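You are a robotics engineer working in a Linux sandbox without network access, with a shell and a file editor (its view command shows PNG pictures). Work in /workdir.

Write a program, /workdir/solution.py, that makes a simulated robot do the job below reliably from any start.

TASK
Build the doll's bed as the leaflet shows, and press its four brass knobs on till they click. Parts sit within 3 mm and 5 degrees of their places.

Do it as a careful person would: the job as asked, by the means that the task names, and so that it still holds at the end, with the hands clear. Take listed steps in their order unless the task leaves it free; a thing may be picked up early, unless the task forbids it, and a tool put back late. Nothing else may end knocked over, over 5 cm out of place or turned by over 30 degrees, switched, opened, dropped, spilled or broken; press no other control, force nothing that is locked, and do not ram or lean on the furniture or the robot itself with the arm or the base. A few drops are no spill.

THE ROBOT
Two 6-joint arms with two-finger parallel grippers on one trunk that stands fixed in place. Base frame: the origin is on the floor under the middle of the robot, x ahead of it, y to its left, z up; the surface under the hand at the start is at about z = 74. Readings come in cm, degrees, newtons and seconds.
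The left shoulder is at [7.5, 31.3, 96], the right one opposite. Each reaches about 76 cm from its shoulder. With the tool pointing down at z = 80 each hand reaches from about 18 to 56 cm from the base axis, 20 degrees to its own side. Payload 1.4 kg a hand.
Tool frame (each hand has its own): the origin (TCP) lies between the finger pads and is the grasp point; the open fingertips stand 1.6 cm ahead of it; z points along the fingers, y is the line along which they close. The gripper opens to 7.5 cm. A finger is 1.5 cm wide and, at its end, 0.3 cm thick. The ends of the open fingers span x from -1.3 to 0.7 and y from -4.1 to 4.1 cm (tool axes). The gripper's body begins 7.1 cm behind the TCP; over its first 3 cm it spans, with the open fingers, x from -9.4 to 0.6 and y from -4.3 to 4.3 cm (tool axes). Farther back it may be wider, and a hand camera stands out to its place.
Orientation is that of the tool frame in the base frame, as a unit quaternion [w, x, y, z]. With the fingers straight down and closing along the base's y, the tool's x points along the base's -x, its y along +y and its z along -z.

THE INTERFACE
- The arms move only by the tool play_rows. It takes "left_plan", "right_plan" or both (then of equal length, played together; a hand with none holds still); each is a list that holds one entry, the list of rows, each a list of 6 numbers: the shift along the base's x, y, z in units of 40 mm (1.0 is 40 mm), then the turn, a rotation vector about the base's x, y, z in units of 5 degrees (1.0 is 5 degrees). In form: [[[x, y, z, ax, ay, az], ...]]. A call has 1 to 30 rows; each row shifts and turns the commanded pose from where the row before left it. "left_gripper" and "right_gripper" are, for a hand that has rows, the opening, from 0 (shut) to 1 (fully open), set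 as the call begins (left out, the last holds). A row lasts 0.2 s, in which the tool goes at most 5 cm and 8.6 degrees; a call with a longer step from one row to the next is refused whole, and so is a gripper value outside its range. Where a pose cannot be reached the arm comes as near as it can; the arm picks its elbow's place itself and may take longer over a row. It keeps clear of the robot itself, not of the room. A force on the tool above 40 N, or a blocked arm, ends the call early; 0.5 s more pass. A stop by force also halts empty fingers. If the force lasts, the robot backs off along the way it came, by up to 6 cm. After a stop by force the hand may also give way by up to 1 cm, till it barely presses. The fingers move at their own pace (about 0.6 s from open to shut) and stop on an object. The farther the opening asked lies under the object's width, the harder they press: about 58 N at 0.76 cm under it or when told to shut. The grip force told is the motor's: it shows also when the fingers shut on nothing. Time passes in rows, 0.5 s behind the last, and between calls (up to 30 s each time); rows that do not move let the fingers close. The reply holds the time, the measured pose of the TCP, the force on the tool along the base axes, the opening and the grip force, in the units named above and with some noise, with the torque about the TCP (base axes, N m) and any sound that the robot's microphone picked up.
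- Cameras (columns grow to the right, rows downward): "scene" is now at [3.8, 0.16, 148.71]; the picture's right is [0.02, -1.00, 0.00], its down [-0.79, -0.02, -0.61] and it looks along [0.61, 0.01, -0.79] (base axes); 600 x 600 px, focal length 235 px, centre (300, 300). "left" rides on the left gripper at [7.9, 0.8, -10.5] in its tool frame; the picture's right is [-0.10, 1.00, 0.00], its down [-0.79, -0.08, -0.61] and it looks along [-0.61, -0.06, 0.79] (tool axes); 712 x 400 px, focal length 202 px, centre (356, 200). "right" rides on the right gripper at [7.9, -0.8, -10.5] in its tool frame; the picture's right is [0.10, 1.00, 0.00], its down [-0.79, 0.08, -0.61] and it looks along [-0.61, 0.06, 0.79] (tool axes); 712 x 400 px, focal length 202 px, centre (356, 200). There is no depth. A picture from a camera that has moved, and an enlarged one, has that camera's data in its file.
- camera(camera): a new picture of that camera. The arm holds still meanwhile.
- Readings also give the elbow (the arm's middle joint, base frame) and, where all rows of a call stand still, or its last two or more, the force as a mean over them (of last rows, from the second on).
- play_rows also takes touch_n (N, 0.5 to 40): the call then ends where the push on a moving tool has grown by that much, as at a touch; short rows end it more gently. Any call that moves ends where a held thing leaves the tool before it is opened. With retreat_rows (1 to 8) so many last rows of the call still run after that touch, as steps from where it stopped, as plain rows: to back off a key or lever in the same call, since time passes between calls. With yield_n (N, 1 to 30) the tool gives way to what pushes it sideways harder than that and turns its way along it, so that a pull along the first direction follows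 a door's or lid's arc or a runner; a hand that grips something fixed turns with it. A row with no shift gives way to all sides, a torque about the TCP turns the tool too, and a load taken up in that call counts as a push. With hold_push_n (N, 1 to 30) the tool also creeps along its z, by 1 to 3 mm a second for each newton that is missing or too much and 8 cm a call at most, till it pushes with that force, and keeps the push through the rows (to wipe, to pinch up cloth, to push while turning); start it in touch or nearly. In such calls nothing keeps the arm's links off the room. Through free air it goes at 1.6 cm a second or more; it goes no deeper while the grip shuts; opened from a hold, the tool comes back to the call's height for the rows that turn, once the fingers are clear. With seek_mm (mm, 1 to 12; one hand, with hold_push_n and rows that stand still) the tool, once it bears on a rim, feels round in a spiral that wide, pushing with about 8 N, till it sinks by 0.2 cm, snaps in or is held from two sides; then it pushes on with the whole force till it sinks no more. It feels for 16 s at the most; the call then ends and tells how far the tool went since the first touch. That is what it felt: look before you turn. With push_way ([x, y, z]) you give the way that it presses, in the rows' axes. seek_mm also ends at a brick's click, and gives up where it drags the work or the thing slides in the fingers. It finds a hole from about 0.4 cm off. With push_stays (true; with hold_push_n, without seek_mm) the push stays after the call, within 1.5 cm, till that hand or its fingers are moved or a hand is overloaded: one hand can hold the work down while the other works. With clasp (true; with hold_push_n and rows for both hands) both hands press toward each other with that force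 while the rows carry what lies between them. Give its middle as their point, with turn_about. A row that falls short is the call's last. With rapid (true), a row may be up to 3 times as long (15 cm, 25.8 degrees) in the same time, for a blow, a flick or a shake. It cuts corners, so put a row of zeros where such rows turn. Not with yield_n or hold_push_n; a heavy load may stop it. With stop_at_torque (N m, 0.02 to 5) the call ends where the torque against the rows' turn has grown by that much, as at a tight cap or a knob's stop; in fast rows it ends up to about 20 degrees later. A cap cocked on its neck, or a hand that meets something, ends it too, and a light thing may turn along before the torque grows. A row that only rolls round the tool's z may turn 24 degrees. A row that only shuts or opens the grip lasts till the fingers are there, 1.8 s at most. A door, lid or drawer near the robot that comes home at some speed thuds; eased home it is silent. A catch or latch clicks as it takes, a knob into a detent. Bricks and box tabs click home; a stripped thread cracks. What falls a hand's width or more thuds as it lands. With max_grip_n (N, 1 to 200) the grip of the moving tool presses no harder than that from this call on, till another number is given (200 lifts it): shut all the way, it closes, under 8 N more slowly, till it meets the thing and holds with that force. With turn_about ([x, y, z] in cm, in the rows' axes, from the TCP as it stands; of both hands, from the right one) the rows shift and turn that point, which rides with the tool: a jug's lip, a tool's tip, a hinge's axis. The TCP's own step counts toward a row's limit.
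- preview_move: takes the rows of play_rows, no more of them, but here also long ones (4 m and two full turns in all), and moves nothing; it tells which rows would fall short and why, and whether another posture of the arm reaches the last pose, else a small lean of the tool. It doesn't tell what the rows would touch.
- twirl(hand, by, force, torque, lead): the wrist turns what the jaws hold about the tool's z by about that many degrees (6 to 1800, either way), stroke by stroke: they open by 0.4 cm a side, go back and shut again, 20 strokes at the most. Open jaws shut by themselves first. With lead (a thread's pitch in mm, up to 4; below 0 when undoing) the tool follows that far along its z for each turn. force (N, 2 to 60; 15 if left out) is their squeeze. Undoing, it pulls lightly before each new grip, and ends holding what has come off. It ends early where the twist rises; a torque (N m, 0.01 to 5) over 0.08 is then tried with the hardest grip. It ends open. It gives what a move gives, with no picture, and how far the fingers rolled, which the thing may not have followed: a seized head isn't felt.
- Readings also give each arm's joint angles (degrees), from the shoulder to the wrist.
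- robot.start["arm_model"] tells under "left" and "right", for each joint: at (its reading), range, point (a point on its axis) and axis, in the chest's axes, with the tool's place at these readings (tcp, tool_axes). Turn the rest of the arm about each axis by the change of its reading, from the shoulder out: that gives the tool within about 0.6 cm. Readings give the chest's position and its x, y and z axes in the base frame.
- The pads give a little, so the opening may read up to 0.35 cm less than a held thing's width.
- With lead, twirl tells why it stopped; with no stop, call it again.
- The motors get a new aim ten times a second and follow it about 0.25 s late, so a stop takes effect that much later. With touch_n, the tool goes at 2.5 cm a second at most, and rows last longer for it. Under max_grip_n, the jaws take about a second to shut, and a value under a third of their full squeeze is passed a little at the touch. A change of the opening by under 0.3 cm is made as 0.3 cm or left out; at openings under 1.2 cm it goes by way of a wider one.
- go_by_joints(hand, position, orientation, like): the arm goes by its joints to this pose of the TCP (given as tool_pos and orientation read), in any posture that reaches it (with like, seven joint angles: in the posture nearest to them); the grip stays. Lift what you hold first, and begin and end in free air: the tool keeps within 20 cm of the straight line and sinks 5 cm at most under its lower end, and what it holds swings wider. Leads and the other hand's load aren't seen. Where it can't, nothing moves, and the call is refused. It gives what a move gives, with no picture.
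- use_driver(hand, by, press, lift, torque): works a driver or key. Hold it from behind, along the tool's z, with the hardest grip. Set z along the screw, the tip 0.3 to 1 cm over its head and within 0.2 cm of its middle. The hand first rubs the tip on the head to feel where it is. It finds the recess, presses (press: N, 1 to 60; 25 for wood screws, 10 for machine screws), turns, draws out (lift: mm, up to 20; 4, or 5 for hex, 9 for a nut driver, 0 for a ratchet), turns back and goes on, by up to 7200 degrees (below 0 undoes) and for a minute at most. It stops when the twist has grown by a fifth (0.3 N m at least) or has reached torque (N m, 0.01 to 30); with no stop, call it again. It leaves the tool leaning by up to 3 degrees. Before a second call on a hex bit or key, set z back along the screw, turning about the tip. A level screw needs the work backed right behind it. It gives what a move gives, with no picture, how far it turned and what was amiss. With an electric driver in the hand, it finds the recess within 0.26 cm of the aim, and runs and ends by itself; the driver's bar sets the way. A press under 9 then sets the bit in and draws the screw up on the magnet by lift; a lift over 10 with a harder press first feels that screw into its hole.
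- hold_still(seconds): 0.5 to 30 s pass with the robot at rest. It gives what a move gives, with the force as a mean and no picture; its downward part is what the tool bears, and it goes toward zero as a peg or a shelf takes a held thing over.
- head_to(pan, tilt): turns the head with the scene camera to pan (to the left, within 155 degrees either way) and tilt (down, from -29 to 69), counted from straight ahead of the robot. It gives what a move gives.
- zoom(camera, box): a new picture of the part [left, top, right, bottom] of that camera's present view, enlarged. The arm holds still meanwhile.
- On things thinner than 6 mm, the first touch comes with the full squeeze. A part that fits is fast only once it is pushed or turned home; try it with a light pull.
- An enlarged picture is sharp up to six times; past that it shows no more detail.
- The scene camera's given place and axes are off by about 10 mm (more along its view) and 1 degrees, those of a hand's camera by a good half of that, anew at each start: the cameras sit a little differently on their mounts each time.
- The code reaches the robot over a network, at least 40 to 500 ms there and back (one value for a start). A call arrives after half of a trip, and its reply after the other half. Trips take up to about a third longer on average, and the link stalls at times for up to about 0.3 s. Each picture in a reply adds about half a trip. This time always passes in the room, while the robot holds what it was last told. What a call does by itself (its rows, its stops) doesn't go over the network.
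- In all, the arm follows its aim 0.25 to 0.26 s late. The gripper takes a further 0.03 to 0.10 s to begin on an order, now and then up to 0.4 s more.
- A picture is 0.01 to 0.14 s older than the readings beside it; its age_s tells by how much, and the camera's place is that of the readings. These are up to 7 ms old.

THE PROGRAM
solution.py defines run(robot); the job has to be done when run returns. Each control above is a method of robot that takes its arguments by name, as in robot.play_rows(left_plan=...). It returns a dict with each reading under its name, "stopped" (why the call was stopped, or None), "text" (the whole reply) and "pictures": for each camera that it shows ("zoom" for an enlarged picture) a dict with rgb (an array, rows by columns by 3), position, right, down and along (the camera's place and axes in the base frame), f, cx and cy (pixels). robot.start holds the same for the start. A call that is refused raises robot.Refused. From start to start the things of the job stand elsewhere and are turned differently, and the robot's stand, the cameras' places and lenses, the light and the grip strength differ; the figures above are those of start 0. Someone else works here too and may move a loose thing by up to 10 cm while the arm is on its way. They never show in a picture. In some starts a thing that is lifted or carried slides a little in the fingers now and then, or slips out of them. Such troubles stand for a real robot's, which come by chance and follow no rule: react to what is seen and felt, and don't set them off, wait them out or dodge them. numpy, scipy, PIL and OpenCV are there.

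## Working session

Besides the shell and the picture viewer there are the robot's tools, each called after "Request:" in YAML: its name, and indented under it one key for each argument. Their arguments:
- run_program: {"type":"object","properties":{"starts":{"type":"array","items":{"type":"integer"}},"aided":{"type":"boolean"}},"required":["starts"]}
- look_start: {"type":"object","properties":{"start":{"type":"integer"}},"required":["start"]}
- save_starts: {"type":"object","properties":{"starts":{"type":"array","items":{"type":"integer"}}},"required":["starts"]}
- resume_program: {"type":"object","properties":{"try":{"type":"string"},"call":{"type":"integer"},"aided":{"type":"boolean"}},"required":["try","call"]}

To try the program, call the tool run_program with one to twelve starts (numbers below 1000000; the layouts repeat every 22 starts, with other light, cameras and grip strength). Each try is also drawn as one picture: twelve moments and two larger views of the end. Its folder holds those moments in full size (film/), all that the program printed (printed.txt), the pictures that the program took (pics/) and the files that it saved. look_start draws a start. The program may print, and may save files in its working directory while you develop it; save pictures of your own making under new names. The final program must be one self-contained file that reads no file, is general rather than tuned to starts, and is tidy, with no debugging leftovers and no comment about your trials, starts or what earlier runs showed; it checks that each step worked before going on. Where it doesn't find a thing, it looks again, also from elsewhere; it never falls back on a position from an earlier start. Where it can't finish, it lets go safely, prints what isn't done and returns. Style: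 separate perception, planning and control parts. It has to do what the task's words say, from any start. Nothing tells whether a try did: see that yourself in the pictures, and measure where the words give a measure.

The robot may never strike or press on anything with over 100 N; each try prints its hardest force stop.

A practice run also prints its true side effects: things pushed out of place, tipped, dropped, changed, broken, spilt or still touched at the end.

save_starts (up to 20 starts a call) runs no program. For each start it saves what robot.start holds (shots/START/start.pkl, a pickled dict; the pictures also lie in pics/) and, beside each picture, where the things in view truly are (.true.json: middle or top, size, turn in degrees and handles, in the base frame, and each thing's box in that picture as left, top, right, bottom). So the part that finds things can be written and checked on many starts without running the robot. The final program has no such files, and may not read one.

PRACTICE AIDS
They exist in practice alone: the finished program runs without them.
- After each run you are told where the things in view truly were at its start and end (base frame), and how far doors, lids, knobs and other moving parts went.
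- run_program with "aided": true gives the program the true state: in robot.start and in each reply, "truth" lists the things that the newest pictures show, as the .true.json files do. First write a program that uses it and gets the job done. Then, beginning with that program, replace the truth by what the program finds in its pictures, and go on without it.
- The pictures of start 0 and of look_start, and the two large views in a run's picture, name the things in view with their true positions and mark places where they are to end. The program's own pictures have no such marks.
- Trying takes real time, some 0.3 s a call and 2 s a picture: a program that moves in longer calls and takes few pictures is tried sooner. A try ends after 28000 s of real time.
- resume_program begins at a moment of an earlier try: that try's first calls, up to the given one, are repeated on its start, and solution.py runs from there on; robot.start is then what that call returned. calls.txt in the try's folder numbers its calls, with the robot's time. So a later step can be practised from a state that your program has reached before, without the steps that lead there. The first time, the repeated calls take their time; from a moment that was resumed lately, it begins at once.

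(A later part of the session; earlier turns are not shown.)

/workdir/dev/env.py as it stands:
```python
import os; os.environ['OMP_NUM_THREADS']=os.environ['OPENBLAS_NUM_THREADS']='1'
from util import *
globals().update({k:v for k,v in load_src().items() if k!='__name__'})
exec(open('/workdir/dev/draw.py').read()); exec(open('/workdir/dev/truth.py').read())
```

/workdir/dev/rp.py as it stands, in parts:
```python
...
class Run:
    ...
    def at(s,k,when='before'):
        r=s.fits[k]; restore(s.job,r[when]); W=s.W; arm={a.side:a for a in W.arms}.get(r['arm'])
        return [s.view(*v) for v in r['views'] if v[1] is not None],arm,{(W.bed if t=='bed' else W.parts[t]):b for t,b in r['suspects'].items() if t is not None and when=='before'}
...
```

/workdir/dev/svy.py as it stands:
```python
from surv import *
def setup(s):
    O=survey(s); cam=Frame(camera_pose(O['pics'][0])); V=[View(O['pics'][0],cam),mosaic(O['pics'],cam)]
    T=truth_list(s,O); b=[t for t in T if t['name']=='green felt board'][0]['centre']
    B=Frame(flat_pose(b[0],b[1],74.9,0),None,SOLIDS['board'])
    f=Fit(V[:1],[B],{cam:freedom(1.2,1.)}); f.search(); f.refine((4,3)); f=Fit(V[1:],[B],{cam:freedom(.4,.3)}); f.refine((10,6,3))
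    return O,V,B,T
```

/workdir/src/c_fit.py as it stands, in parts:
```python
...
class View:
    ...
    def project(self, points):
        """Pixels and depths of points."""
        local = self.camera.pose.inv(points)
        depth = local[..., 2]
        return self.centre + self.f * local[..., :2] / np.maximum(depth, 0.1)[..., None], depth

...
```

View /tmp/l.png

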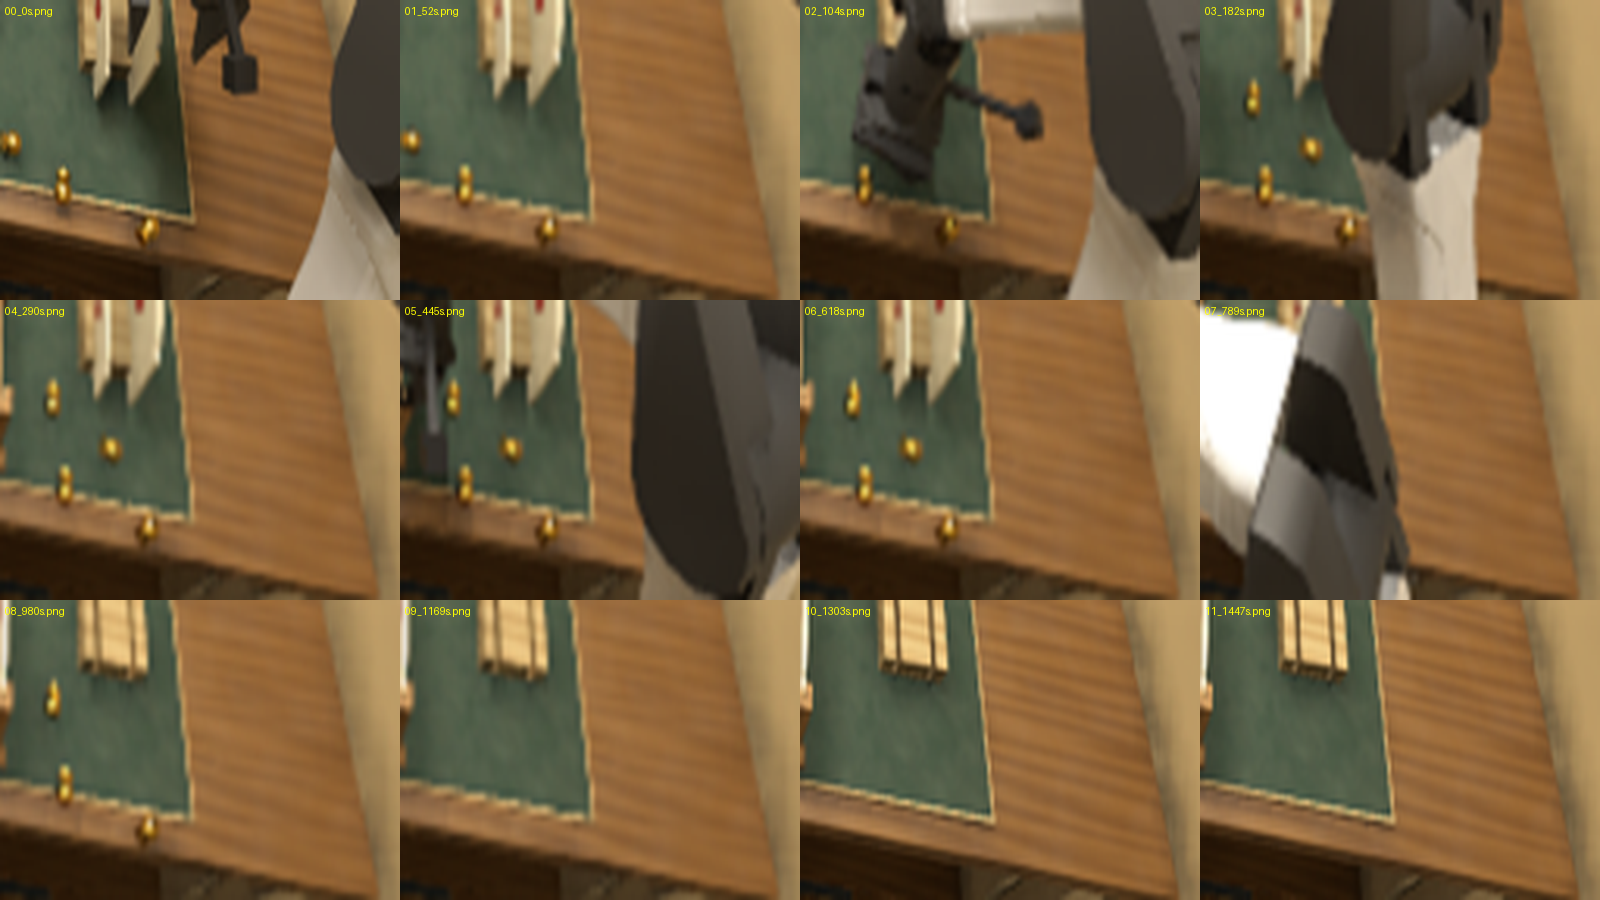

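```bash
cd /workdir; sed -n 1,117p src/b_models.py; sed -n 826,935p runs/045_start138/log.txt | cut -c1-170 | grep -av "FIT#13[1-5]"
```

```text
# ======================================================================================
# Models of the parts (x along a part, z up, origin under its middle) and of the bed
# ======================================================================================

BOARD_HALF, BOARD_THICK, BOARD_RIM = np.array([18.0, 44.0]), 0.9, 0.4
END_SPACING, RAIL_X, RAIL_Z = 27.0, 5.8, 4.43
BAR_BOTTOM, NOTCH_FLOOR, BAR_TOP, PANEL_Z = 3.38, 5.85, 7.35, 7.45
SLAT_PITCH, SLAT_Z, TOOTH, SLOT_FLOOR = 4.8, 6.28, 2.66, 2.4
PEG_X, PEG_HEIGHT, KNOB_MIDDLE = 8.55, 0.7, 1.7
KNOB_BULK = np.array([0, 0, -0.3])
HOLDER_FLOOR, ARCH_HALF = 0.6, 6.7
POST_TOP = {"tall": 16.56, "short": 12.56}
PANELS = {"tall panel": (8.9, 11.1, 3.95), "short panel": (4.9, 6.08, 1.45)}  # shoulder, top, heart's tip


def ring(radius, z, normal, sides=16):
    points = lathe([(radius, z)], sides)
    return [(points[k - 1], points[k], normal) for k in range(sides)]


def end_solid(top):
    notch_in, notch_out = RAIL_X - 0.68, RAIL_X + 0.68
    half = [box(8.0, 9.6, -1.1, 1.1, 1.0, top),
            box(7.4, 8.0, 0.37, 1.1, 1.0, top),
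            box(7.4, 8.0, -1.1, -0.37, 1.0, top),
            box(7.4, 8.0, -0.37, 0.37, 1.0, PANEL_Z),
            prism([(-2.6, 0), (2.6, 0), (2.6, 0.45), (1.1, 1), (-1.1, 1), (-2.6, 0.45)], 0, 7.4, 9.6),
            prism([(notch_out, NOTCH_FLOOR), (7.4, NOTCH_FLOOR), (7.4, BAR_TOP), (notch_out + 0.15, BAR_TOP),
                   (notch_out, BAR_TOP - 0.15)], 1, -0.6, 0.6),
            lathe([(0.3, top), (0.3, top + 0.55), (0.19, top + PEG_HEIGHT)], 16) + (PEG_X, 0, 0)]
    side = [(notch_in, NOTCH_FLOOR), (notch_in, BAR_TOP - 0.15), (notch_in - 0.15, BAR_TOP)]
    bar = [box(-7.4, 7.4, -0.6, 0.6, BAR_BOTTOM, NOTCH_FLOOR),
           prism(side + [(-x, z) for x, z in side], 1, -0.6, 0.6)]
    bulk = mirrored([box(7.4, 9.6, -1.1, 1.1, 0, top), half[4], half[6]])
    return Solid(mirrored(half) + bar, bulk=bulk + [box(-7.4, 7.4, -0.6, 0.6, BAR_BOTTOM, BAR_TOP)])


def rail_solid():
    def tooth(x0, x1, bevel):
        return prism([(x0, 2.4), (x1, 2.4), (x1, 2.85), (x1 - bevel, 3), (x0 + 0.15, 3), (x0, 2.85)],
                     1, -0.6, 0.6)

    half = [box(14.18, 15.2, -0.6, 0.6, 0, 1.5), tooth(1.07, SLAT_PITCH - 1.07, 0.15),
            tooth(SLAT_PITCH + 1.07, 2 * SLAT_PITCH - 1.07, 0.15), tooth(2 * SLAT_PITCH + 1.07, 15.2, 0)]
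    return Solid(mirrored(half) + [box(-12.82, 12.82, -0.6, 0.6, 0, 1.5),
                                   box(-15.2, 15.2, -0.6, 0.6, 1.5, 2.4)])


def slat_solid():
    boss = [(-4.92, 0), (4.92, 0), (5.12, 0.3), (5.12, 0.6), (-5.12, 0.6), (-5.12, 0.3)]
    return Solid([box(-7, 7, -1, 1, 0.6, 1.5), prism(boss, 1, -1, 1)])


def panel_solid(shoulder, top, heart_tip):
    arch = [(ARCH_HALF * np.cos(a), shoulder + (top - shoulder) * np.sin(a))
            for a in np.linspace(0, np.pi, 17)]
    plate = [(-7.7, 0), (7.7, 0), (7.9, 0.25), (7.9, shoulder), (-7.9, shoulder), (-7.9, 0.25)]
    lobe = [(0, 0)] + [(0.72 + 0.85 * np.cos(a), 2.13 + 0.85 * np.sin(a))
                       for a in np.radians(np.linspace(-41, 148, 9))]
    heart = [((sx * a[0], 0.302 * sy, heart_tip + a[1]), (sx * b[0], 0.302 * sy, heart_tip + b[1]),
              (0, sy, 0)) for a, b in zip(lobe, lobe[1:]) for sx in (-1, 1) for sy in (-1, 1)]
    pieces = [prism(plate, 1, -0.3, 0.3), prism(arch, 1, -0.3, 0.3)]
    steps = [box(-x, x, -0.3, 0.3, low, high) for (x, low), (_, high) in zip(arch[:8:2], arch[2::2])]
    return Solid(pieces, heart, bulk=pieces[:1] + steps)


def knob_solid():
    """The knob has its origin in the middle of the ball and its hole toward -z."""
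    base = [(0.95, 0), (0.95, 0.4), (0.7, 0.7)]
    ball = [(0.7, 0.7), (1.1, 1.3), (1.1, 2.1), (0.8, 2.6), (0.02, 2.8)]
    return Solid([lathe(profile, 32) - (0, 0, KNOB_MIDDLE) for profile in (base, ball)],
                 ring(0.33, -KNOB_MIDDLE, -EZ) + ring(0.803, 2.603 - KNOB_MIDDLE, EZ, 32), sharp=60)


def board_solid():
    """The board has its origin in the middle of the felt."""
    (x, y), (a, b) = BOARD_HALF, BOARD_HALF - BOARD_RIM
    felt = [(-a, -b, 0), (a, -b, 0), (a, b, 0), (-a, b, 0)]
    return Solid([box(-x, x, -y, y, -BOARD_THICK, 0)],
                 [(felt[k - 1], felt[k], (0, 0, 1)) for k in range(4)], spacing=0.25)


def holder_solid():
    return Solid(mirrored([box(-5, 5, 2.9, 4.5, 0.6, 2.8)], 1)
                 + [box(-5, 5, -2.1, 2.1, 0.6, 2.8), box(-5, 5, -4.5, 4.5, 0, 0.6)])


SOLIDS = {"tall end": end_solid(POST_TOP["tall"]), "short end": end_solid(POST_TOP["short"]),
          "rail": rail_solid(), "slat": slat_solid(), "knob": knob_solid(),
          **{kind: panel_solid(*heights) for kind, heights in PANELS.items()},
          "holder": holder_solid(), "board": board_solid(),
          "felt": Solid([prism(box(-1, 1, -1, 1, 0, 0)[::2, :2] * (BOARD_HALF - BOARD_RIM), 2, -0.05, 0)],
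                        spacing=0.25)}

BARS = ("slat", "rail")
COUNTS = {"tall end": 1, "short end": 1, "tall panel": 1, "short panel": 1, "slat": 5, "rail": 2, "knob": 4}

# The ways in which a part can lie, as turns about its own x axis, the usual one first.
ROLLS = {"end": (0, 90), "panel": (0, 90), "slat": (0, 90, -90, 180), "rail": (0, 90, -90),
         "knob": (90, 0, 162), "holder": (0,)}


def family(kind):
    return kind.split()[-1]


def nearest_roll(kind, pose):
    return max(ROLLS[family(kind)], key=lambda roll: pose.R[2] @ rot(EX, roll)[2])


def resting(kind, R, x, y, floor):
    """The pose in which a part with these axes rests on a floor, its middle over (x, y)."""
    solid = SOLIDS[kind]
    middle = R @ solid.centre
    return Pose((x - middle[0], y - middle[1], floor - (solid.corners @ R[2]).min()), R)
 747  974.5  ---- fill far knob of the short end
 747  974.5   MOVE knob (38.45,-20.05,76.00 y-105.4 t90.0) -> far knob of the short end (50.16,-10.50,89.16 y-89.5 t0.0) right cost 1.2 rough False lean 30
 748  979.8    mv l 14 d [ 21.61 -74.95  33.9    2.04   3.67  20.67] e [ 0.78 -0.53 -0.04  1.18  0.92  0.29]
 749  984.6    mv r 16 d [ 26.61  48.84  47.19 -65.84  16.1   34.1 ] e [-0.14  0.07 -0.19 -0.02  0.13 -0.32]
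 750  984.6     FIT#129 v1 q0.79 | tool 0.25,0.3  0.1s
 751  984.6    inspect True knob (38.50,-19.71,76.00 y-98.7 t89.5) moved 0.34,7 
 751  984.6    room 5.00 1.40
 752  987.5    mv r 7 d [ -0.23   8.51   4.02 -14.04  -3.45  -6.25] e [ 0.22 -0.11 -0.13  0.24 -0.23  0.07]
 752  987.5    steer [-0.1 -1.3  0.5 -0.  -0.4  0.  -0.1 -1.3  0.5]
 753  988.7     mv r 1 d [-0.32  0.    0.    0.    0.   -0.29] e [ 0.14 -0.04  0.05 -0.02 -0.01  0.06]
 753  988.7    steered 1 [ 0.  -0.5  0.5  0.1 -0.1  0.   0.1 -0.5  0.4]
 754  990.2    grip 0.00 -> 2.05
 755  992.2    mv r 5 d [-0.04 -9.32 -3.35 12.6  -0.02 -0.04] e [ 0.   -0.18  0.09 -0.   -0.02 -0.19]
 757  999.8    mv r 30 d [-18.7   32.86 -50.48  39.64 -74.53  67.69] e [ 0.17  0.27 -0.43  0.51 -0.1   0.59]
 757  999.8    lookout [-6.42 33.38 67.23 66.3  56.77 72.53]
 758 1004.9    mv l 19 d [-12.22  68.88 -17.87  -9.68  55.89  72.22] e [ 0.1  -0.13  0.18 -0.23 -0.25 -0.11]
 759 1004.9    FIT#130 v1 q0.72 | tool 0.05,0.5  0.2s
 763 1004.9    study off [-0.21  0.06  2.27]  
 764 1009.1    mv r 2 d [-0.32  0.51  2.61 -4.27 -0.4  -0.59] e [ 0.08 -0.5   0.27 -0.55  0.39  0.37]
 768 1009.1    study off [0.04 0.11 1.15]  
 768 1009.1    steer [-1.3  1.8 -1.5 -0.1  0.1 -0. ]
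 768 1009.1    steer [-1.3  1.8 -4.4 -0.1  0.1 -0.1]
 769 1012.7     mv r 1 d [ 0.    1.19  0.   -0.52 -0.44  0.  ] e [ 0.04 -0.08  0.03 -0.2   0.29  0.01]
 769 1012.7    steered 1 [ 0.  -1.   0.2  0.1 -0.3  0. ]
 773 1012.7    study off [0.01 0.13 0.36]  
 774 1016.7      mv r 2 d [0.   1.08 0.   0.   0.   0.  ] e [ 0.01 -0.    0.01  0.04 -0.24 -0.  ]
 774 1016.7     dip 0.07
 778 1016.7     study off [-0.   -0.04 -0.38]  
 778 1016.7    ENTER True
 778 1016.7    room 3.70 0.77
 779 1020.2    grip 3.70 -> 3.64
 780 1022.0    mv r 4 d [ 0.   -3.47 -2.49  5.92  0.    0.03] e [ 0.04  0.25 -0.2  -0.13  0.02 -0.04]
 784 1022.0    CONFIRM True far knob of the short end (50.12,-10.46,89.23 y0.4 t0.3) slot (50.16,-10.48,89.16 y0.4 t0.0) 
 784 1022.0 ---- press far knob of the short end
 785 1029.9  mv l 19 d [ 11.31 -68.24  17.77   8.89 -56.51 -72.49] e [-0.11 -0.19  0.06 -0.01  0.12  0.08]
 785 1029.9  PRESS (50.12,-10.46,89.23 y0.4 t0.3) right lean 15
 786 1036.4   mv r 27 d [ 20.99   2.54 -36.27  24.08  66.61 -72.  ] e [ 0.    0.33 -0.53  0.54  0.21  0.2 ]
 790 1036.4   FIT#136 v4 q0.90 | bed 0.01,0.0 | tool 0.31,0.7 | tool 0.07,0.1 | T(41.54,16.51,74.90 y0.3 t0.0) S[-0.04 -0.07] 0.2  1.2s
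 790 1036.4   room 5.00 1.40
 791 1040.3   mv r 6 d [  0.06  -1.76  14.03 -12.66  -0.17  -0.07] e [ 0.1   0.19 -0.55  0.43  0.14 -0.18]
 791 1040.3   steer [ 0.2 -0.3  0.5  0.1 -0.1  0.   0.2 -0.3  0.5]
 791 1040.3   steer [ 0.2 -0.3  0.5  0.1 -0.1  0.   0.2 -0.3  0.5]
 792 1041.5   grip 0.00 -> 2.05
 793 1042.5    newtons 0
 793 1042.5    bear lead [-0.08  4.46  2.51  2.02  0.38 -0.15] dq [ 0.08  0.26  0.22 -0.08  0.12 -0.02] F [5.1, 2.8, 14.2] None
 794 1045.9     !! play_rows None heard: snap
 794 1045.9    newtons 15
 794 1045.9    bear lead [-0.05  5.35  2.26  3.03  0.27 -0.35] dq [ 0.05  0.12  0.92 -0.79  0.3   0.16] F [7.7, 4.0, 20.2] None
 795 1046.8    anchor r [ 0.03 -0.31 -0.2   0.09 -0.    0.02]
 795 1046.8   bear lead [-0.03  0.05 -0.03 -0.11  0.03 -0.05] dq [ 0.08 -0.19  0.72 -0.7   0.3   0.18] F [1.6, 1.3, 2.7]
 796 1047.8   grip 4.20 -> 4.14
 797 1049.6   mv r 4 d [ -0.01   0.77 -10.     9.24   0.    -0.01] e [-0.02 -0.31 -0.01 -0.11 -0.01 -0.07]
 797 1049.6  PRESSED 2
 801 1049.6  FIT#137 v4 q0.90 | bed 0.02,0.0 | tool 0.04,0.0 | tool 0.02,0.0 | T(41.54,16.51,74.90 y0.3 t0.0) S[-0.03 -0.07] 0.2  1.3s
 801 1049.6  ---- fill near knob of the tall end
 801 1049.6   MOVE knob (29.45,-33.11,74.82 y51.2 t88.9) -> park (32.93,-34.56,76.20 y3.4 t90.0) right cost 9.7 rough True lean 12
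 802 1056.4    mv r 18 d [-33.9  -18.14  65.79 -21.79 -10.16 -25.3 ] e [ 0.04  0.28 -0.1  -0.05  0.03 -0.11]
 803 1056.4     FIT#138 v1 q0.84 | tool 0.22,0.2  0.1s
 805 1056.4    inspect True knob (29.36,-32.85,75.08 y37.3 t89.6) moved 0.38,14 
 805 1056.4    room 4.10 0.13
 806 1059.2    mv r 6 d [-3.69 -1.31  6.19 -5.4  -2.5  10.31] e [ 0.09 -0.27  0.04 -0.07 -0.12  0.04]
 806 1059.2    steer [ 0.2 -0.6  0.5  0.  -0.2  0.   0.2 -0.6  0.5]
 807 1061.0    mv r 4 d [-0.11  3.23  0.8  -3.74  0.13 -0.07] e [-0.05 -0.39 -0.14  0.03  0.22 -0.09]
 807 1061.0    steer [0.9 0.3 1.1 0.2 0.1 0.  1.  0.3 1.2]
 808 1062.6    mv r 3 d [ 0.03  2.83  0.6  -2.93 -0.22  0.07] e [-0.02 -0.59 -0.13  0.6   0.16  0.31]
 808 1062.6    steer [ 0.1 -0.   1.8 -0.  -0.1  0.  -0.  -0.   1.8]
 809 1063.8     mv r 1 d [ 0.    0.68  0.   -0.44  0.    0.29] e [-0.03 -0.67  0.02  0.4   0.   -0.27]
 810 1065.0     mv r 1 d [ 0.    0.66  0.   -0.42  0.    0.4 ] e [ 0.   -0.57 -0.06  0.47 -0.01 -0.19]
 811 1066.2     mv r 1 d [ 0.    0.63  0.   -0.4   0.    0.21] e [ 0.09 -0.62 -0.03  0.49  0.02 -0.16]
 812 1067.4     mv r 1 d [ 0.    0.63  0.   -0.46  0.   -0.13] e [-0.1  -0.63 -0.01  0.47 -0.05 -0.03]
 813 1068.6     mv r 1 d [ 0.    0.64  0.   -0.45  0.    0.22] e [ 0.03 -0.65  0.    0.45  0.05 -0.09]
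 814 1069.8     mv r 1 d [ 0.    0.64  0.   -0.45  0.    0.15] e [-0.03 -0.62 -0.01  0.47 -0.02 -0.06]
 814 1069.8    steered 6 [-0.  -0.1  1.7 -0.  -0.1  0.  -0.2 -0.1  1.7]
 815 1071.1     mv r 2 d [ 0.   -0.55  0.    0.    0.    0.  ] e [-0.01  0.34 -0.06  0.1   0.02 -0.06]
 815 1071.1    dip -0.10
 816 1072.1    grip 0.00 -> 2.12
 817 1074.1    mv r 5 d [ 0.06 -7.99 -2.63 10.62 -0.01  0.06] e [ 0.16  0.17 -0.15 -0.28 -0.03  0.26]
 819 1081.5    mv r 29 d [  22.21  -14.95   18.49  -15.76   21.73 -105.18] e [ 0.03 -0.04 -0.09 -0.2  -0.11 -0.23]
 820 1082.3    anchor r [-0.02 -0.01 -0.01  0.    0.01 -0.01]
 821 1082.3    FIT#139 v1 q0.90 | knob 0.23,18.6 q0.83/83 (32.88,-34.75,81.12 y77.4 t81.2) | tool 0.19,0.2  0.2s
 822 1085.4    mv r 9 d [ 4.36 21.05 -9.59 -0.25  6.85 22.4 ] e [ 0.13  0.09  0.13 -0.03 -0.07 -0.07]
 822 1085.4    steer [ 0.2 -0.2 -0.3  0.1 -0.1 -0.   0.2 -0.2 -0.3]
 822 1085.4    room 4.97 1.40
 823 1086.4    grip 4.97 -> 5.00
 824 1088.4    mv r 5 d [-0.02 -8.87 -2.4  11.25  0.   -0.03] e [-0.03  0.26 -0.12 -0.06 -0.01  0.01]
 824 1088.4  ---- fill near knob of the tall end
 824 1088.4   MOVE knob (32.93,-34.56,76.00 y165.0 t90.0) -> near knob of the tall end (33.08,16.80,93.16 y45.2 t0.0) right cost 1.2 rough False lean 15
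 825 1090.4    mv r 4 d [-5.7  -0.7  -0.79 -2.06 -7.57  7.55] e [ 0.09  0.05 -0.13  0.06  0.31 -0.19]
 826 1090.4     FIT#140 v1 q0.95 | tool 0.10,0.2  0.1s
 827 1090.4    inspect True knob (32.38,-34.72,76.00 y167.5 t83.8) moved 0.57,7 
 827 1090.4    room 5.00 1.40
 828 1093.4    mv r 7 d [ -3.52   4.02   7.53 -14.96  -5.67  -6.09] e [-0.08  0.23 -0.26  0.05 -0.14 -0.08]
 828 1093.4    steer [ 0.2  0.6 -0.2  0.   0.3 -0.   0.2  0.6 -0.3]
 829 1094.9      !! play_rows None heard: thud
 829 1094.9    grip 0.00 -> 2.02
 830 1096.9    mv r 5 d [-0.   -8.89 -3.13 12.01 -0.    0.01] e [-0.18  0.23 -0.18 -0.15 -0.09 -0.12]
 832 1106.2    mv r 31 d [ 57.85   3.52 -17.66 -63.7    7.41  78.58] e [ 0.17  0.45  0.   -0.58  0.38  0.11]
 832 1106.2    lookout [ 29.79  10.97 100.96  68.22  39.96  44.81]
 833 1109.7    mv l 10 d [24.9  46.16 16.05 -6.76 39.85 44.79] e [-0.1   0.06 -0.15 -0.22 -0.45 -0.19]
 834 1109.7    FIT#141 v1 q0.67 | tool 0.21,0.5 POOR ['knob(30.57,-21.58,74.97 y-87.3 t91.7)q0.31/68', 'slat(41.56,-6.95,81.18 y0.2 t0.0)q0.38/10'] 0.3s
 834 1109.7    SURVEY
 838 1109.7     FIT#142 v1 q0.95 | bed 0.31,0.1 | T(41.55,16.49,74.90 y0.3 t0.0) S[-0.13 -0.02] 0.1  0.3s
 842 1109.7     FIT#143 v4 q0.83 | bed 0.02,0.2 | knob 0.18,1.5 q0.88/273 (35.98,17.01,98.19 y45.8 t1.4) | tool 0.09,0.3 | tool 0.16,0.7 | T(41.51,16.51,74.90 y0.6 t0.0) 
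 842 1109.7    study off [ 2.5  -1.79  4.33]  
 843 1115.2    mv r 5 d [ 3.43  0.47  8.98 -9.93  2.98  1.81] e [-0.08  0.15  0.09  0.42 -0.08  0.01]
```

```bash
cd /workdir; python - <<'E'
import sys; sys.path.insert(0,'dev')
from rp import *
r=Run('045_start138')
ims=[]
for k in (129,138,139,140,141,142):
    V,a,S=r.at(k,'after')
    v=V[0]
    px,d=v.project(np.array([31.0,-21.0,75.8]))
    print(k,px,d,v.size)
    im=v.rgb.copy()
    cv2.circle(im,tuple(int(x) for x in px),int(3*v.f/max(d,1)),(255,0,255),1)
    if k==142:
        x,y=px.astype(int); im=im[max(0,y-200):y+200,max(0,x-356):x+356]
    ims.append(cv2.resize(im,(712,400)))
from PIL import Image
Image.fromarray(np.vstack([np.hstack(ims[i:i+2]) for i in (0,2,4)])).save('/tmp/l.png')
E
```

```text
129 [299.48  18.61] 9.628703697924673 [712 400]
138 [472.39 158.13] 18.73219342095699 [712 400]
139 [324.91 272.16] 25.011486282544823 [712 400]
140 [383.76 274.92] 24.084890125040417 [712 400]
141 [199.91  89.74] 51.15340525058224 [712 400]
142 [685.87 542.62] 75.12398411087173 [600 600]
```

View /tmp/l.png

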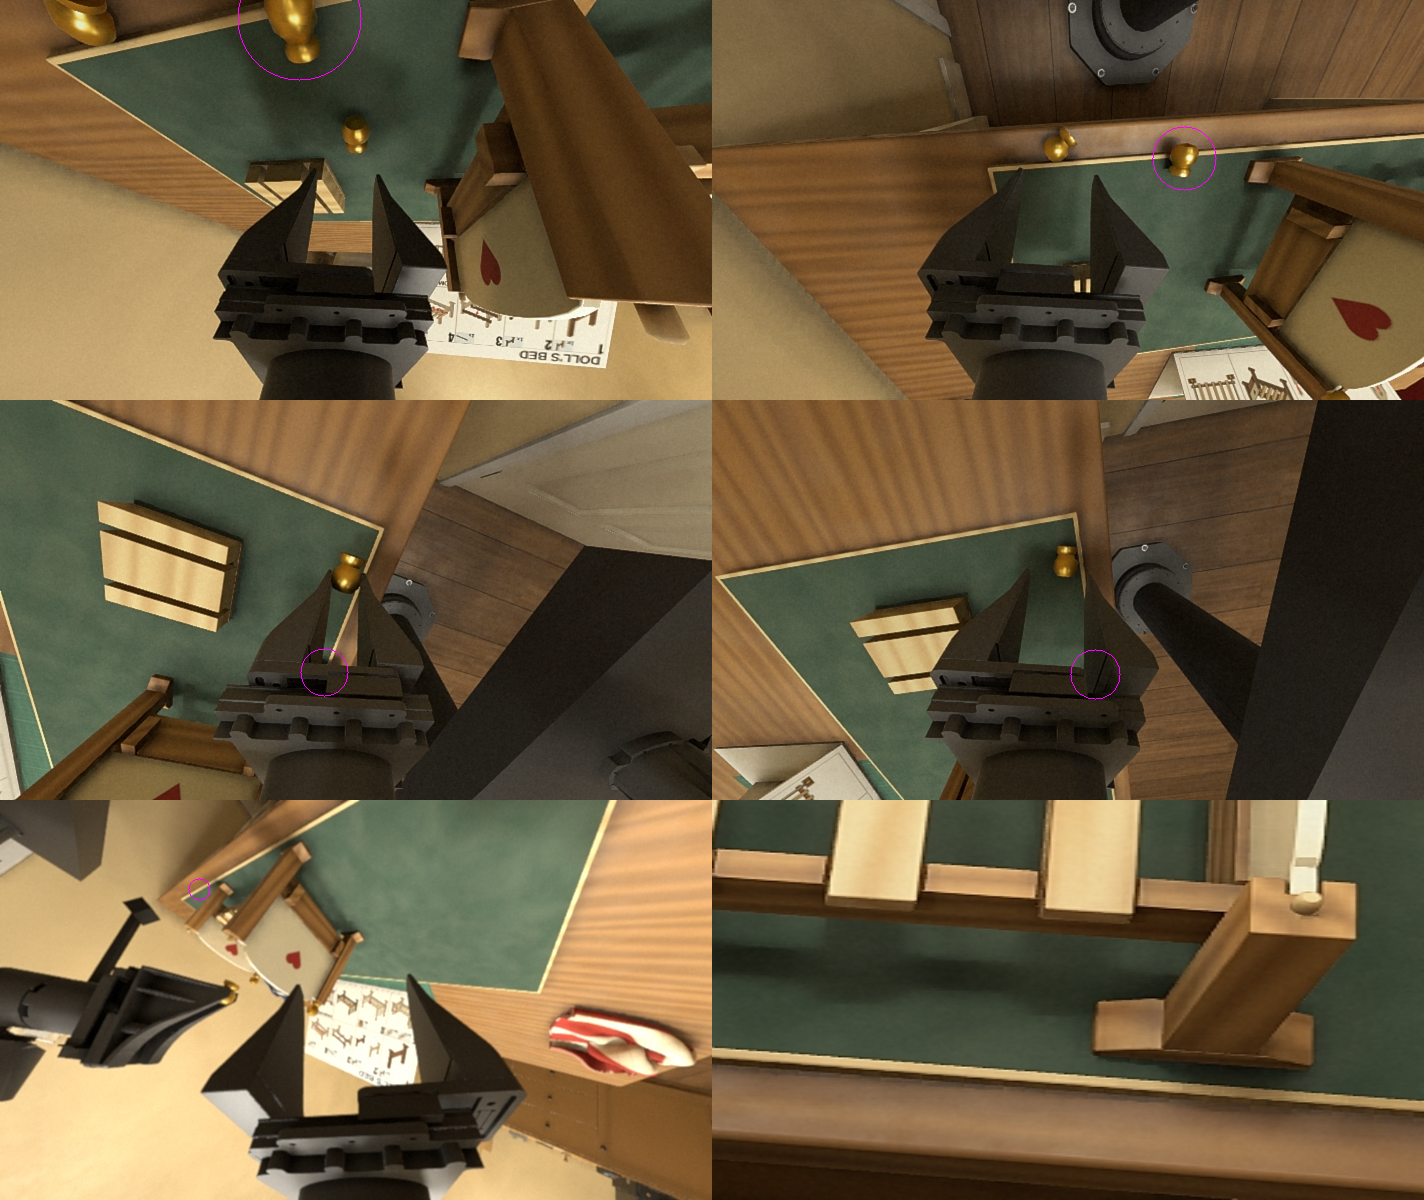

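```bash
cd /workdir; tail -75 runs/045_start142/log.txt | cut -c1-200; cat dev/state.py; cat dev/dry.py
```

```text
 961 1365.0    mv r 4 d [-0.04 -1.83 -5.05  6.82  0.01 -0.06] e [-0.06 -0.32 -0.4   0.13 -0.01 -0.36]
 965 1365.0     FIT#156 v4 q0.88 | bed 0.06,0.0 | knob 0.10,1.3 q0.91/298 (32.46,0.79,93.24 y158.1 t0.6) | tool 0.02,0.1 | tool 0.06,0.0 | T(40.97,1.01,74.90 y1.3 t0.0) S[-0.09 -0.03] 0.1  1.8s
 965 1365.0    CONFIRM True near knob of the tall end (32.46,0.79,93.24 y1.3 t0.6) slot (32.42,0.82,93.16 y1.3 t0.0) 
 965 1365.0 ---- press near knob of the tall end
 967 1376.3  mv r 34 d [-74.68 -73.41  12.23  -7.59 -44.3   75.41] e [-0.03 -0.48  0.3  -0.41  0.01  0.01]
 968 1377.2  anchor r [-0.   -0.01 -0.01  0.01  0.   -0.  ]
 968 1377.2  PRESS (32.46,0.79,93.24 y1.3 t0.6) left lean 10
 969 1380.5   mv l 11 d [-63.89  30.46 -42.91  12.48 -45.24 -81.79] e [ 0.01 -0.08 -0.09  0.1   0.38  0.47]
 972 1380.5   FIT#157 v3 q0.89 | bed 0.08,0.1 | tool 0.08,0.3 | T(41.04,1.10,74.90 y1.2 t0.0) S[-0.08 -0.02] 0.0  1.0s
 972 1380.5   room 5.00 1.40
 973 1384.5   mv l 6 d [ -0.08  -0.55  11.9  -11.38  -0.65  -0.52] e [-0.08 -0.07  0.32  0.02 -0.17 -0.66]
 973 1384.5   steer [-0.7 -0.4 -0.4 -0.2 -0.  -0.  -0.5 -0.4 -0.5]
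 973 1384.5   steer [-0.7 -0.4 -0.4 -0.2 -0.  -0.  -0.5 -0.4 -0.5]
 974 1385.7    mv l 1 d [ 0.   -0.17  0.    0.   -0.29 -1.17] e [-0.07 -0.01 -0.02 -0.04  0.06  0.14]
 974 1385.7   steered 1 [-0.5  0.2  0.2 -0.2  0.2  0.  -0.1  0.2  0.1]
 975 1386.8   grip 0.00 -> 2.09
 976 1387.6    newtons 0
 976 1387.6    bear lead [ 0.    3.55  2.35  0.71 -1.17  0.2 ] dq [ 0.08  0.25  0.21 -0.03 -0.13  0.03] F [-3.2, 3.2, 9.8] None
 977 1391.1    newtons 15
 977 1391.1    bear lead [ 0.09  4.06  2.74  1.09 -1.28 -0.8 ] dq [-0.    0.35  0.24 -0.29 -0.22  1.06] F [1.6, -0.3, 18.4] None
 978 1394.5     !! play_rows None heard: snap
 978 1394.5    newtons 19
 978 1394.5    bear lead [-0.    5.23  3.32  1.48 -1.72 -0.42] dq [ 0.09  0.41  0.52 -0.46 -0.21  0.73] F [-1.9, 1.4, 20.6] None
 979 1395.5    anchor l [-0.   -0.32 -0.25  0.16  0.21 -0.  ]
 979 1395.5   bear lead [ 0.09  0.1   0.02 -0.22 -0.14  0.06] dq [ 0.08  0.09  0.27 -0.29  0.    0.73] F [-3.1, 2.6, 0.1]
 980 1396.5   grip 4.20 -> 4.18
 981 1398.4   mv l 4 d [ 0.04  0.03 -8.7   8.65 -0.03  0.04] e [ 0.26 -0.16  0.17 -0.24  0.    0.37]
 981 1398.4  PRESSED 3
 984 1398.4  FIT#158 v3 q0.89 | bed 0.02,0.1 | tool 0.01,0.2 | T(41.07,1.12,74.90 y1.2 t0.0) S[-0.11 -0.02] 0.1  1.1s
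 984 1398.4  ---- fill near knob of the short end
 984 1398.4   FORGET knob (29.61,-7.54,74.75 y83.6 t82.6)
 985 1403.9   mv l 11 d [ 46.61 -30.1   24.42   9.14   6.73  48.39] e [ 0.09 -0.02 -0.28  0.03 -0.04 -0.15]
 986 1403.9   FIT#159 v1 q0.83 | tool 0.20,0.4  0.2s
 986 1403.9   found ['knob(29.59,-7.56,75.12 y95.1 t76.0)']
 986 1403.9   SETBACK no knob was within reach
 986 1403.9 ---- take_stock
 987 1407.7  mv l 11 d [  3.52 -30.52 -12.35  -6.95  -0.1    4.18] e [-0.38 -0.02 -0.5   0.01 -1.03  0.22]
 987 1407.7  SURVEY
 991 1407.7   FIT#160 v1 q0.90 | bed 0.06,0.0 | T(41.02,1.07,74.90 y1.3 t0.0) S[-0.12  0.  ] -0.2  0.5s
 991 1407.7  ---- fill near knob of the short end
 991 1407.7   MOVE knob (29.50,-7.53,75.12 y105.9 t76.0) -> park (36.15,23.95,76.20 y-23.1 t90.0) left cost 10.3 rough True lean 17
 992 1416.1    mv l 22 d [-68.24  73.71  -2.38 -29.13 -10.13   8.34] e [-0.    0.22 -0.51 -0.26 -0.03  0.34]
 993 1416.1     FIT#161 v1 q0.90 | tool 0.20,0.3  0.1s
 995 1416.1    inspect True knob (29.51,-7.56,75.04 y83.7 t85.3) moved 0.08,22 
 995 1416.1  ---- fill near knob of the short end
 995 1416.1   FORGET knob (29.51,-7.56,75.04 y83.7 t85.3)
 996 1423.5   mv l 24 d [ 65.08 -43.4   16.11  36.28  11.37 -12.86] e [ 0.06 -0.36 -0.03  0.02 -0.01 -0.25]
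 997 1423.5   FIT#162 v1 q0.83 | tool 0.18,0.4  0.2s
 997 1423.5   found ['knob(29.54,-7.61,75.16 y90.2 t78.9)']
 997 1423.5   SETBACK no knob was within reach
 997 1423.5 ---- take_stock
 998 1427.3  mv l 11 d [  3.49 -30.15 -12.68  -6.91  -0.16   4.21] e [ 0.99 -0.38  0.21 -0.07  0.71  0.59]
 998 1427.3  SURVEY
1002 1427.3   FIT#163 v1 q0.90 | bed 0.13,0.1 | T(41.01,1.06,74.90 y1.3 t0.0) S[-0.11  0.  ] -0.2  0.4s
1002 1427.3  ---- fill near knob of the short end
1002 1427.3   MOVE knob (29.51,-7.52,75.16 y85.9 t78.9) -> park (33.76,-42.53,76.20 y139.0 t90.0) right cost 9.8 rough True lean 20
1003 1435.9    mv r 28 d [ 63.62  64.79  28.47 -36.35  18.45 -55.21] e [-0.07  0.06 -0.09  0.08 -0.17  0.25]
1004 1435.9     FIT#164 v1 q0.91 | tool 0.21,0.4  0.1s
1006 1435.9    inspect True knob (29.48,-7.59,74.98 y83.5 t86.1) moved 0.20,7 
1006 1435.9    room 4.10 -1.27
1006 1435.9  ---- fill near knob of the short end
1006 1435.9   FORGET knob (29.48,-7.59,74.98 y83.5 t86.1)
1006 1435.9   SETBACK no way is clear
1006 1435.9 ---- take_stock
1006 1435.9  SETBACK no way is clear
1006 1435.9 ---- take_stock
1006 1435.9  SETBACK no way is clear
1006 1435.9 ---- take_stock
1006 1435.9  SETBACK no way is clear
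1006 1435.9 ---- take_stock
1006 1435.9  SETBACK no way is clear
1006 1435.9 ---- take_stock
1006 1435.9  SETBACK no way is clear
1006 1435.9 SETBACK no way is clear
1006 1435.9 END undone ["the near knob of the short end isn't in"]
import pickle,time,traceback,os,json,glob
def _P(p): return (p.p.copy(),p.R.copy())
def snap(job):
    W=job.world; tags={id(W.bed):'bed',**{id(a.tool):a.side for a in W.arms},**{id(p):k for k,p in enumerate(W.parts)}}
    def part(p): return dict(kind=p.kind,local=_P(p.local),parent=tags.get(id(p.parent)),doubt=p.doubt)
    idx=lambda p: W.parts.index(p) if p in W.parts else None
    cams={id(W.scene):'scene',**{id(a.camera):a.side for a in W.arms}}
    S=job.planner.slots
    return dict(scene=_P(W.scene.local),board=_P(W.board.local),bed=_P(W.bed.local),felt={cams[id(k)]:v for k,v in W.felt.items()},
        readings={k:v for k,v in W.link.readings.items() if k not in('pictures','arm_model')},clicked=[k for k,s in enumerate(S) if s.part in job.clicked],
        arms=[dict(cam=_P(a.camera.local),x=a.calibration.x.copy(),P=a.calibration.P.copy(),at=a.calibration.looked_at.copy(),aim=a.drive.aim.copy(),adrift=a.drive.adrift,lead=(a.drive.lasting.copy(),a.drive.passing.copy(),a.drive.learnt_at.copy()),
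                   load=idx(job.hands[a].load),origin=job.hands[a].origin and _P(job.hands[a].origin),grasp=job.hands[a].grasp and (_P(job.hands[a].grasp.local),job.hands[a].grasp.width)) for a in W.arms],
        parts=[part(p) for p in W.parts],holder=W.holder and part(W.holder),site=S and _P(S[0].pose@Pose((0,-END_SPACING/2,0))),slots=[idx(s.part) for s in S])
def restore(job,s,readings=True):
    W=job.world; cams={'scene':W.scene,**{a.side:a.camera for a in W.arms}}
    def part(d):
        p=Part(d['kind'],Pose(*d['local'])); p.doubt=d['doubt']; return p
    W.scene.local,W.board.local,W.bed.local=(Pose(*s[k]) for k in('scene','board','bed')); W.felt={cams[k]:v for k,v in s['felt'].items()}
    if readings: W.link.readings={**W.link.readings,**s['readings']}
    W.parts=[part(d) for d in s['parts']]; W.holder=s['holder'] and part(s['holder'])
    tags={'bed':W.bed,None:None,**{a.side:a.tool for a in W.arms},**dict(enumerate(W.parts))}
    for p,d in zip(W.parts,s['parts']): p.parent=tags[d['parent']]
    for a,d in zip(W.arms,s['arms']):
        a.camera.local=Pose(*d['cam']); c=a.calibration; n=len(d['x']); c.x=np.zeros(len(c.SPREAD)); c.P=np.diag(c.SPREAD**2)*.1; c.x[:n]=d['x']; c.P[:n,:n]=d['P']; c.looked_at=d['at'].copy(); a.drive.aim=d['aim']; a.drive.adrift=d.get('adrift',False)
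        if isinstance(d['lead'],tuple): a.drive.lasting,a.drive.passing,a.drive.learnt_at=d['lead']
        h=job.hands[a]; h.taken_at=a.tool.pose; h.origin=d.get('origin') and Pose(*d['origin']); h.load=None if d['load'] is None else W.parts[d['load']]; h.grasp=d['grasp'] and Grasp(Pose(*d['grasp'][0]),d['grasp'][1],0)
    if s['site']:
        job.planner.slots=bed_slots(Pose(*s['site']))
        for sl,k in zip(job.planner.slots,s['slots']):
            if k is not None: sl.part=W.parts[k]; sl.part.slot=sl
        job.clicked={job.planner.slots[k].part for k in s.get("clicked",[])}
    W.update()
class FakeRobot:
    Refused=RuntimeError
    def __init__(s,st): s.start=st
def records(d):
    out=[]
    with open(d+'/rec.pkl','rb') as f:
        while True:
            try: out.append(pickle.load(f))
            except Exception: return out
import sys; sys.path.insert(0,'/workdir/dev')
from svy import *
class FD:
    def __init__(s,side,st): s.side=side; s.linkage=Linkage(st['arm_model'][side],st['chest position']); s.q=s.linkage.from_reading(st[side+'_joint angles'])
    def reading(s,n): return 7.5
class FL:
    def __init__(s,st): s.readings=dict(st)
def true_world(s):
    st=pickle.load(open(f'/workdir/shots/{s}/start.pkl','rb')); W=World(FL(st),[FD(h,st) for h in('left','right')])
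    for a in W.arms: a.drive.q=rest_joints(a)
    W.update()
    T=truth_list(s,survey(s)) if s in SURV else truth_all(s); rng=np.random.default_rng(s)
    for t in T:
        k=KIND.get(t['name']); c=t['centre']
        if k is None: continue
        if k=='board': W.board.local=flat_pose(c[0],c[1],74.9,0); continue
        yaw=t['yaw']+(0 if k in('rail','slat') else 90)
        if k=='knob': R=rot(EZ,t['yaw'])@rot(EX,162 if t['tilt']>120 else 90)
        else: R=rot(EZ,yaw)@rot(EX,90 if t['tilt']>60 else 0)
        p=Part(k,resting(k,R,c[0],c[1],t['foot_top_z'][0] if k!='knob' else c[2]-(1.1 if t['tilt']<120 else 1.4)))
        if k=='tall end': p.local=flat_pose(*p.pose.p,0)
        if k=='holder': W.holder=p
        else: W.parts.append(p)
    return W
def do(P,c,log,tag,slot=None):
    W=P.world; a=c.arm
    for o in W.arms:
        if o is not a: o.drive.q=rest_joints(o)
    W.update()
    q=a.calibration.solve(c.pick.p+EZ*P.LIFT,c.pick.R); r1=P.route(a,P.vantage(a,c.pick.shifted(EZ*P.LIFT),c.grasp.span+2),c.grasp.span+2); a.drive.q=q; W.update()
    c.part.place(Pose(c.part.pose.p+EZ*P.LIFT,c.part.pose.R)); c.part.parent=a.tool; c.part.local=c.grasp.local.inv
    t=c.release@c.grasp.local; q=a.calibration.solve(t.p+EZ*(HOVER[c.part.kind] if c.settled is None else P.LIFT),t.R); r2=P.route(a,P.vantage(a,a.calibration.pose(q),c.grasp.width,c.part),c.grasp.width,c.part); a.drive.q=a.calibration.solve(t.p+EZ*P.LIFT,t.R); W.update()
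    lo=''
    if slot is not None and c.settled is None and slot.kind!='tall end':
        qa=a.drive.q; a.drive.q=q; W.update(); o=[x for x in W.arms if x is not a][0]; ql=P.lookout(o,slot); lo='!L' if ql is None else '' if P.route(o,ql,7.5) else '!LR'; a.drive.q=qa; W.update()
    c.part.place(c.settled or c.release)
    ln=np.degrees(np.arccos(-t.R[2,2])); lp=np.degrees(np.arccos(-c.pick.R[2,2]))
    log.append(f"{tag}{a.side[0].upper()}{c.cost:.0f}"+'~'*c.grasp.rough+(f'<{lp:.0f}/{ln:.0f}>' if VERB else '')+('' if r1 else '!R1')+('' if r2 else '!R2')+lo)
def desc(L): return str([(p.middle[:2].round().astype(int).tolist(),round(p.pose.yaw),round(p.pose.tilt)) for p in L])
def dry(s):
    W=true_world(s); P=Planner(W); t0=time.time(); P.choose_site(); log=[f'{s} n{len(W.parts)} y{P.slots[0].pose.p[1]-13.5:.0f} {time.time()-t0:.0f}s']; n=[0]
    J=Job.__new__(Job); J.world,J.planner,J.clearings=W,P,collections.Counter(); J.search=lambda k:None; J.resited=False
    def move(c,sl):
        do(P,c,log,c.part.family[0] if c.settled is None else '_' if sl is cur else 'c'+c.part.family[0],sl); n[0]+=1
        if c.settled is None:
            c.part.local=sl.pose; c.part.slot=sl; sl.part=c.part
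            if sl.kind=='knob': pr=P.handle(c.part); log[-1]+=f'/{pr.cost:.0f}' if pr else 'NOPRESS'
            if sl in P.slots[3:4]+P.slots[8:9]+P.slots[10:11]+P.slots[14:]: h=P.handle(P.slots[10].part or P.slots[1].part); log[-1]+='' if h else '[NOSQ]'
            if sl.kind=='rail': h=P.handle(c.part); log[-1]+=f'/{h.cost:.0f}' if h else '[NOSHUNT]'
        return True
    J.move=move
    for ix in range(15):
        for k in range(12):
            cur=P.slots[ix]
            if cur.part or not W.loose(cur.kind): break
            ds=desc(W.loose(cur.kind))
            try: J.fill(cur)
            except Setback: log.append('FAIL '+cur.name+ds); break
        else: log.append('LOOP '+cur.name)
    print(' '.join(log),f'= {n[0]} {time.time()-t0:.0f}s'); return W,P
VERB=0
if __name__=='__main__':
    for s in ([int(a) for a in sys.argv[1:]] or range(20)): dry(s)
```

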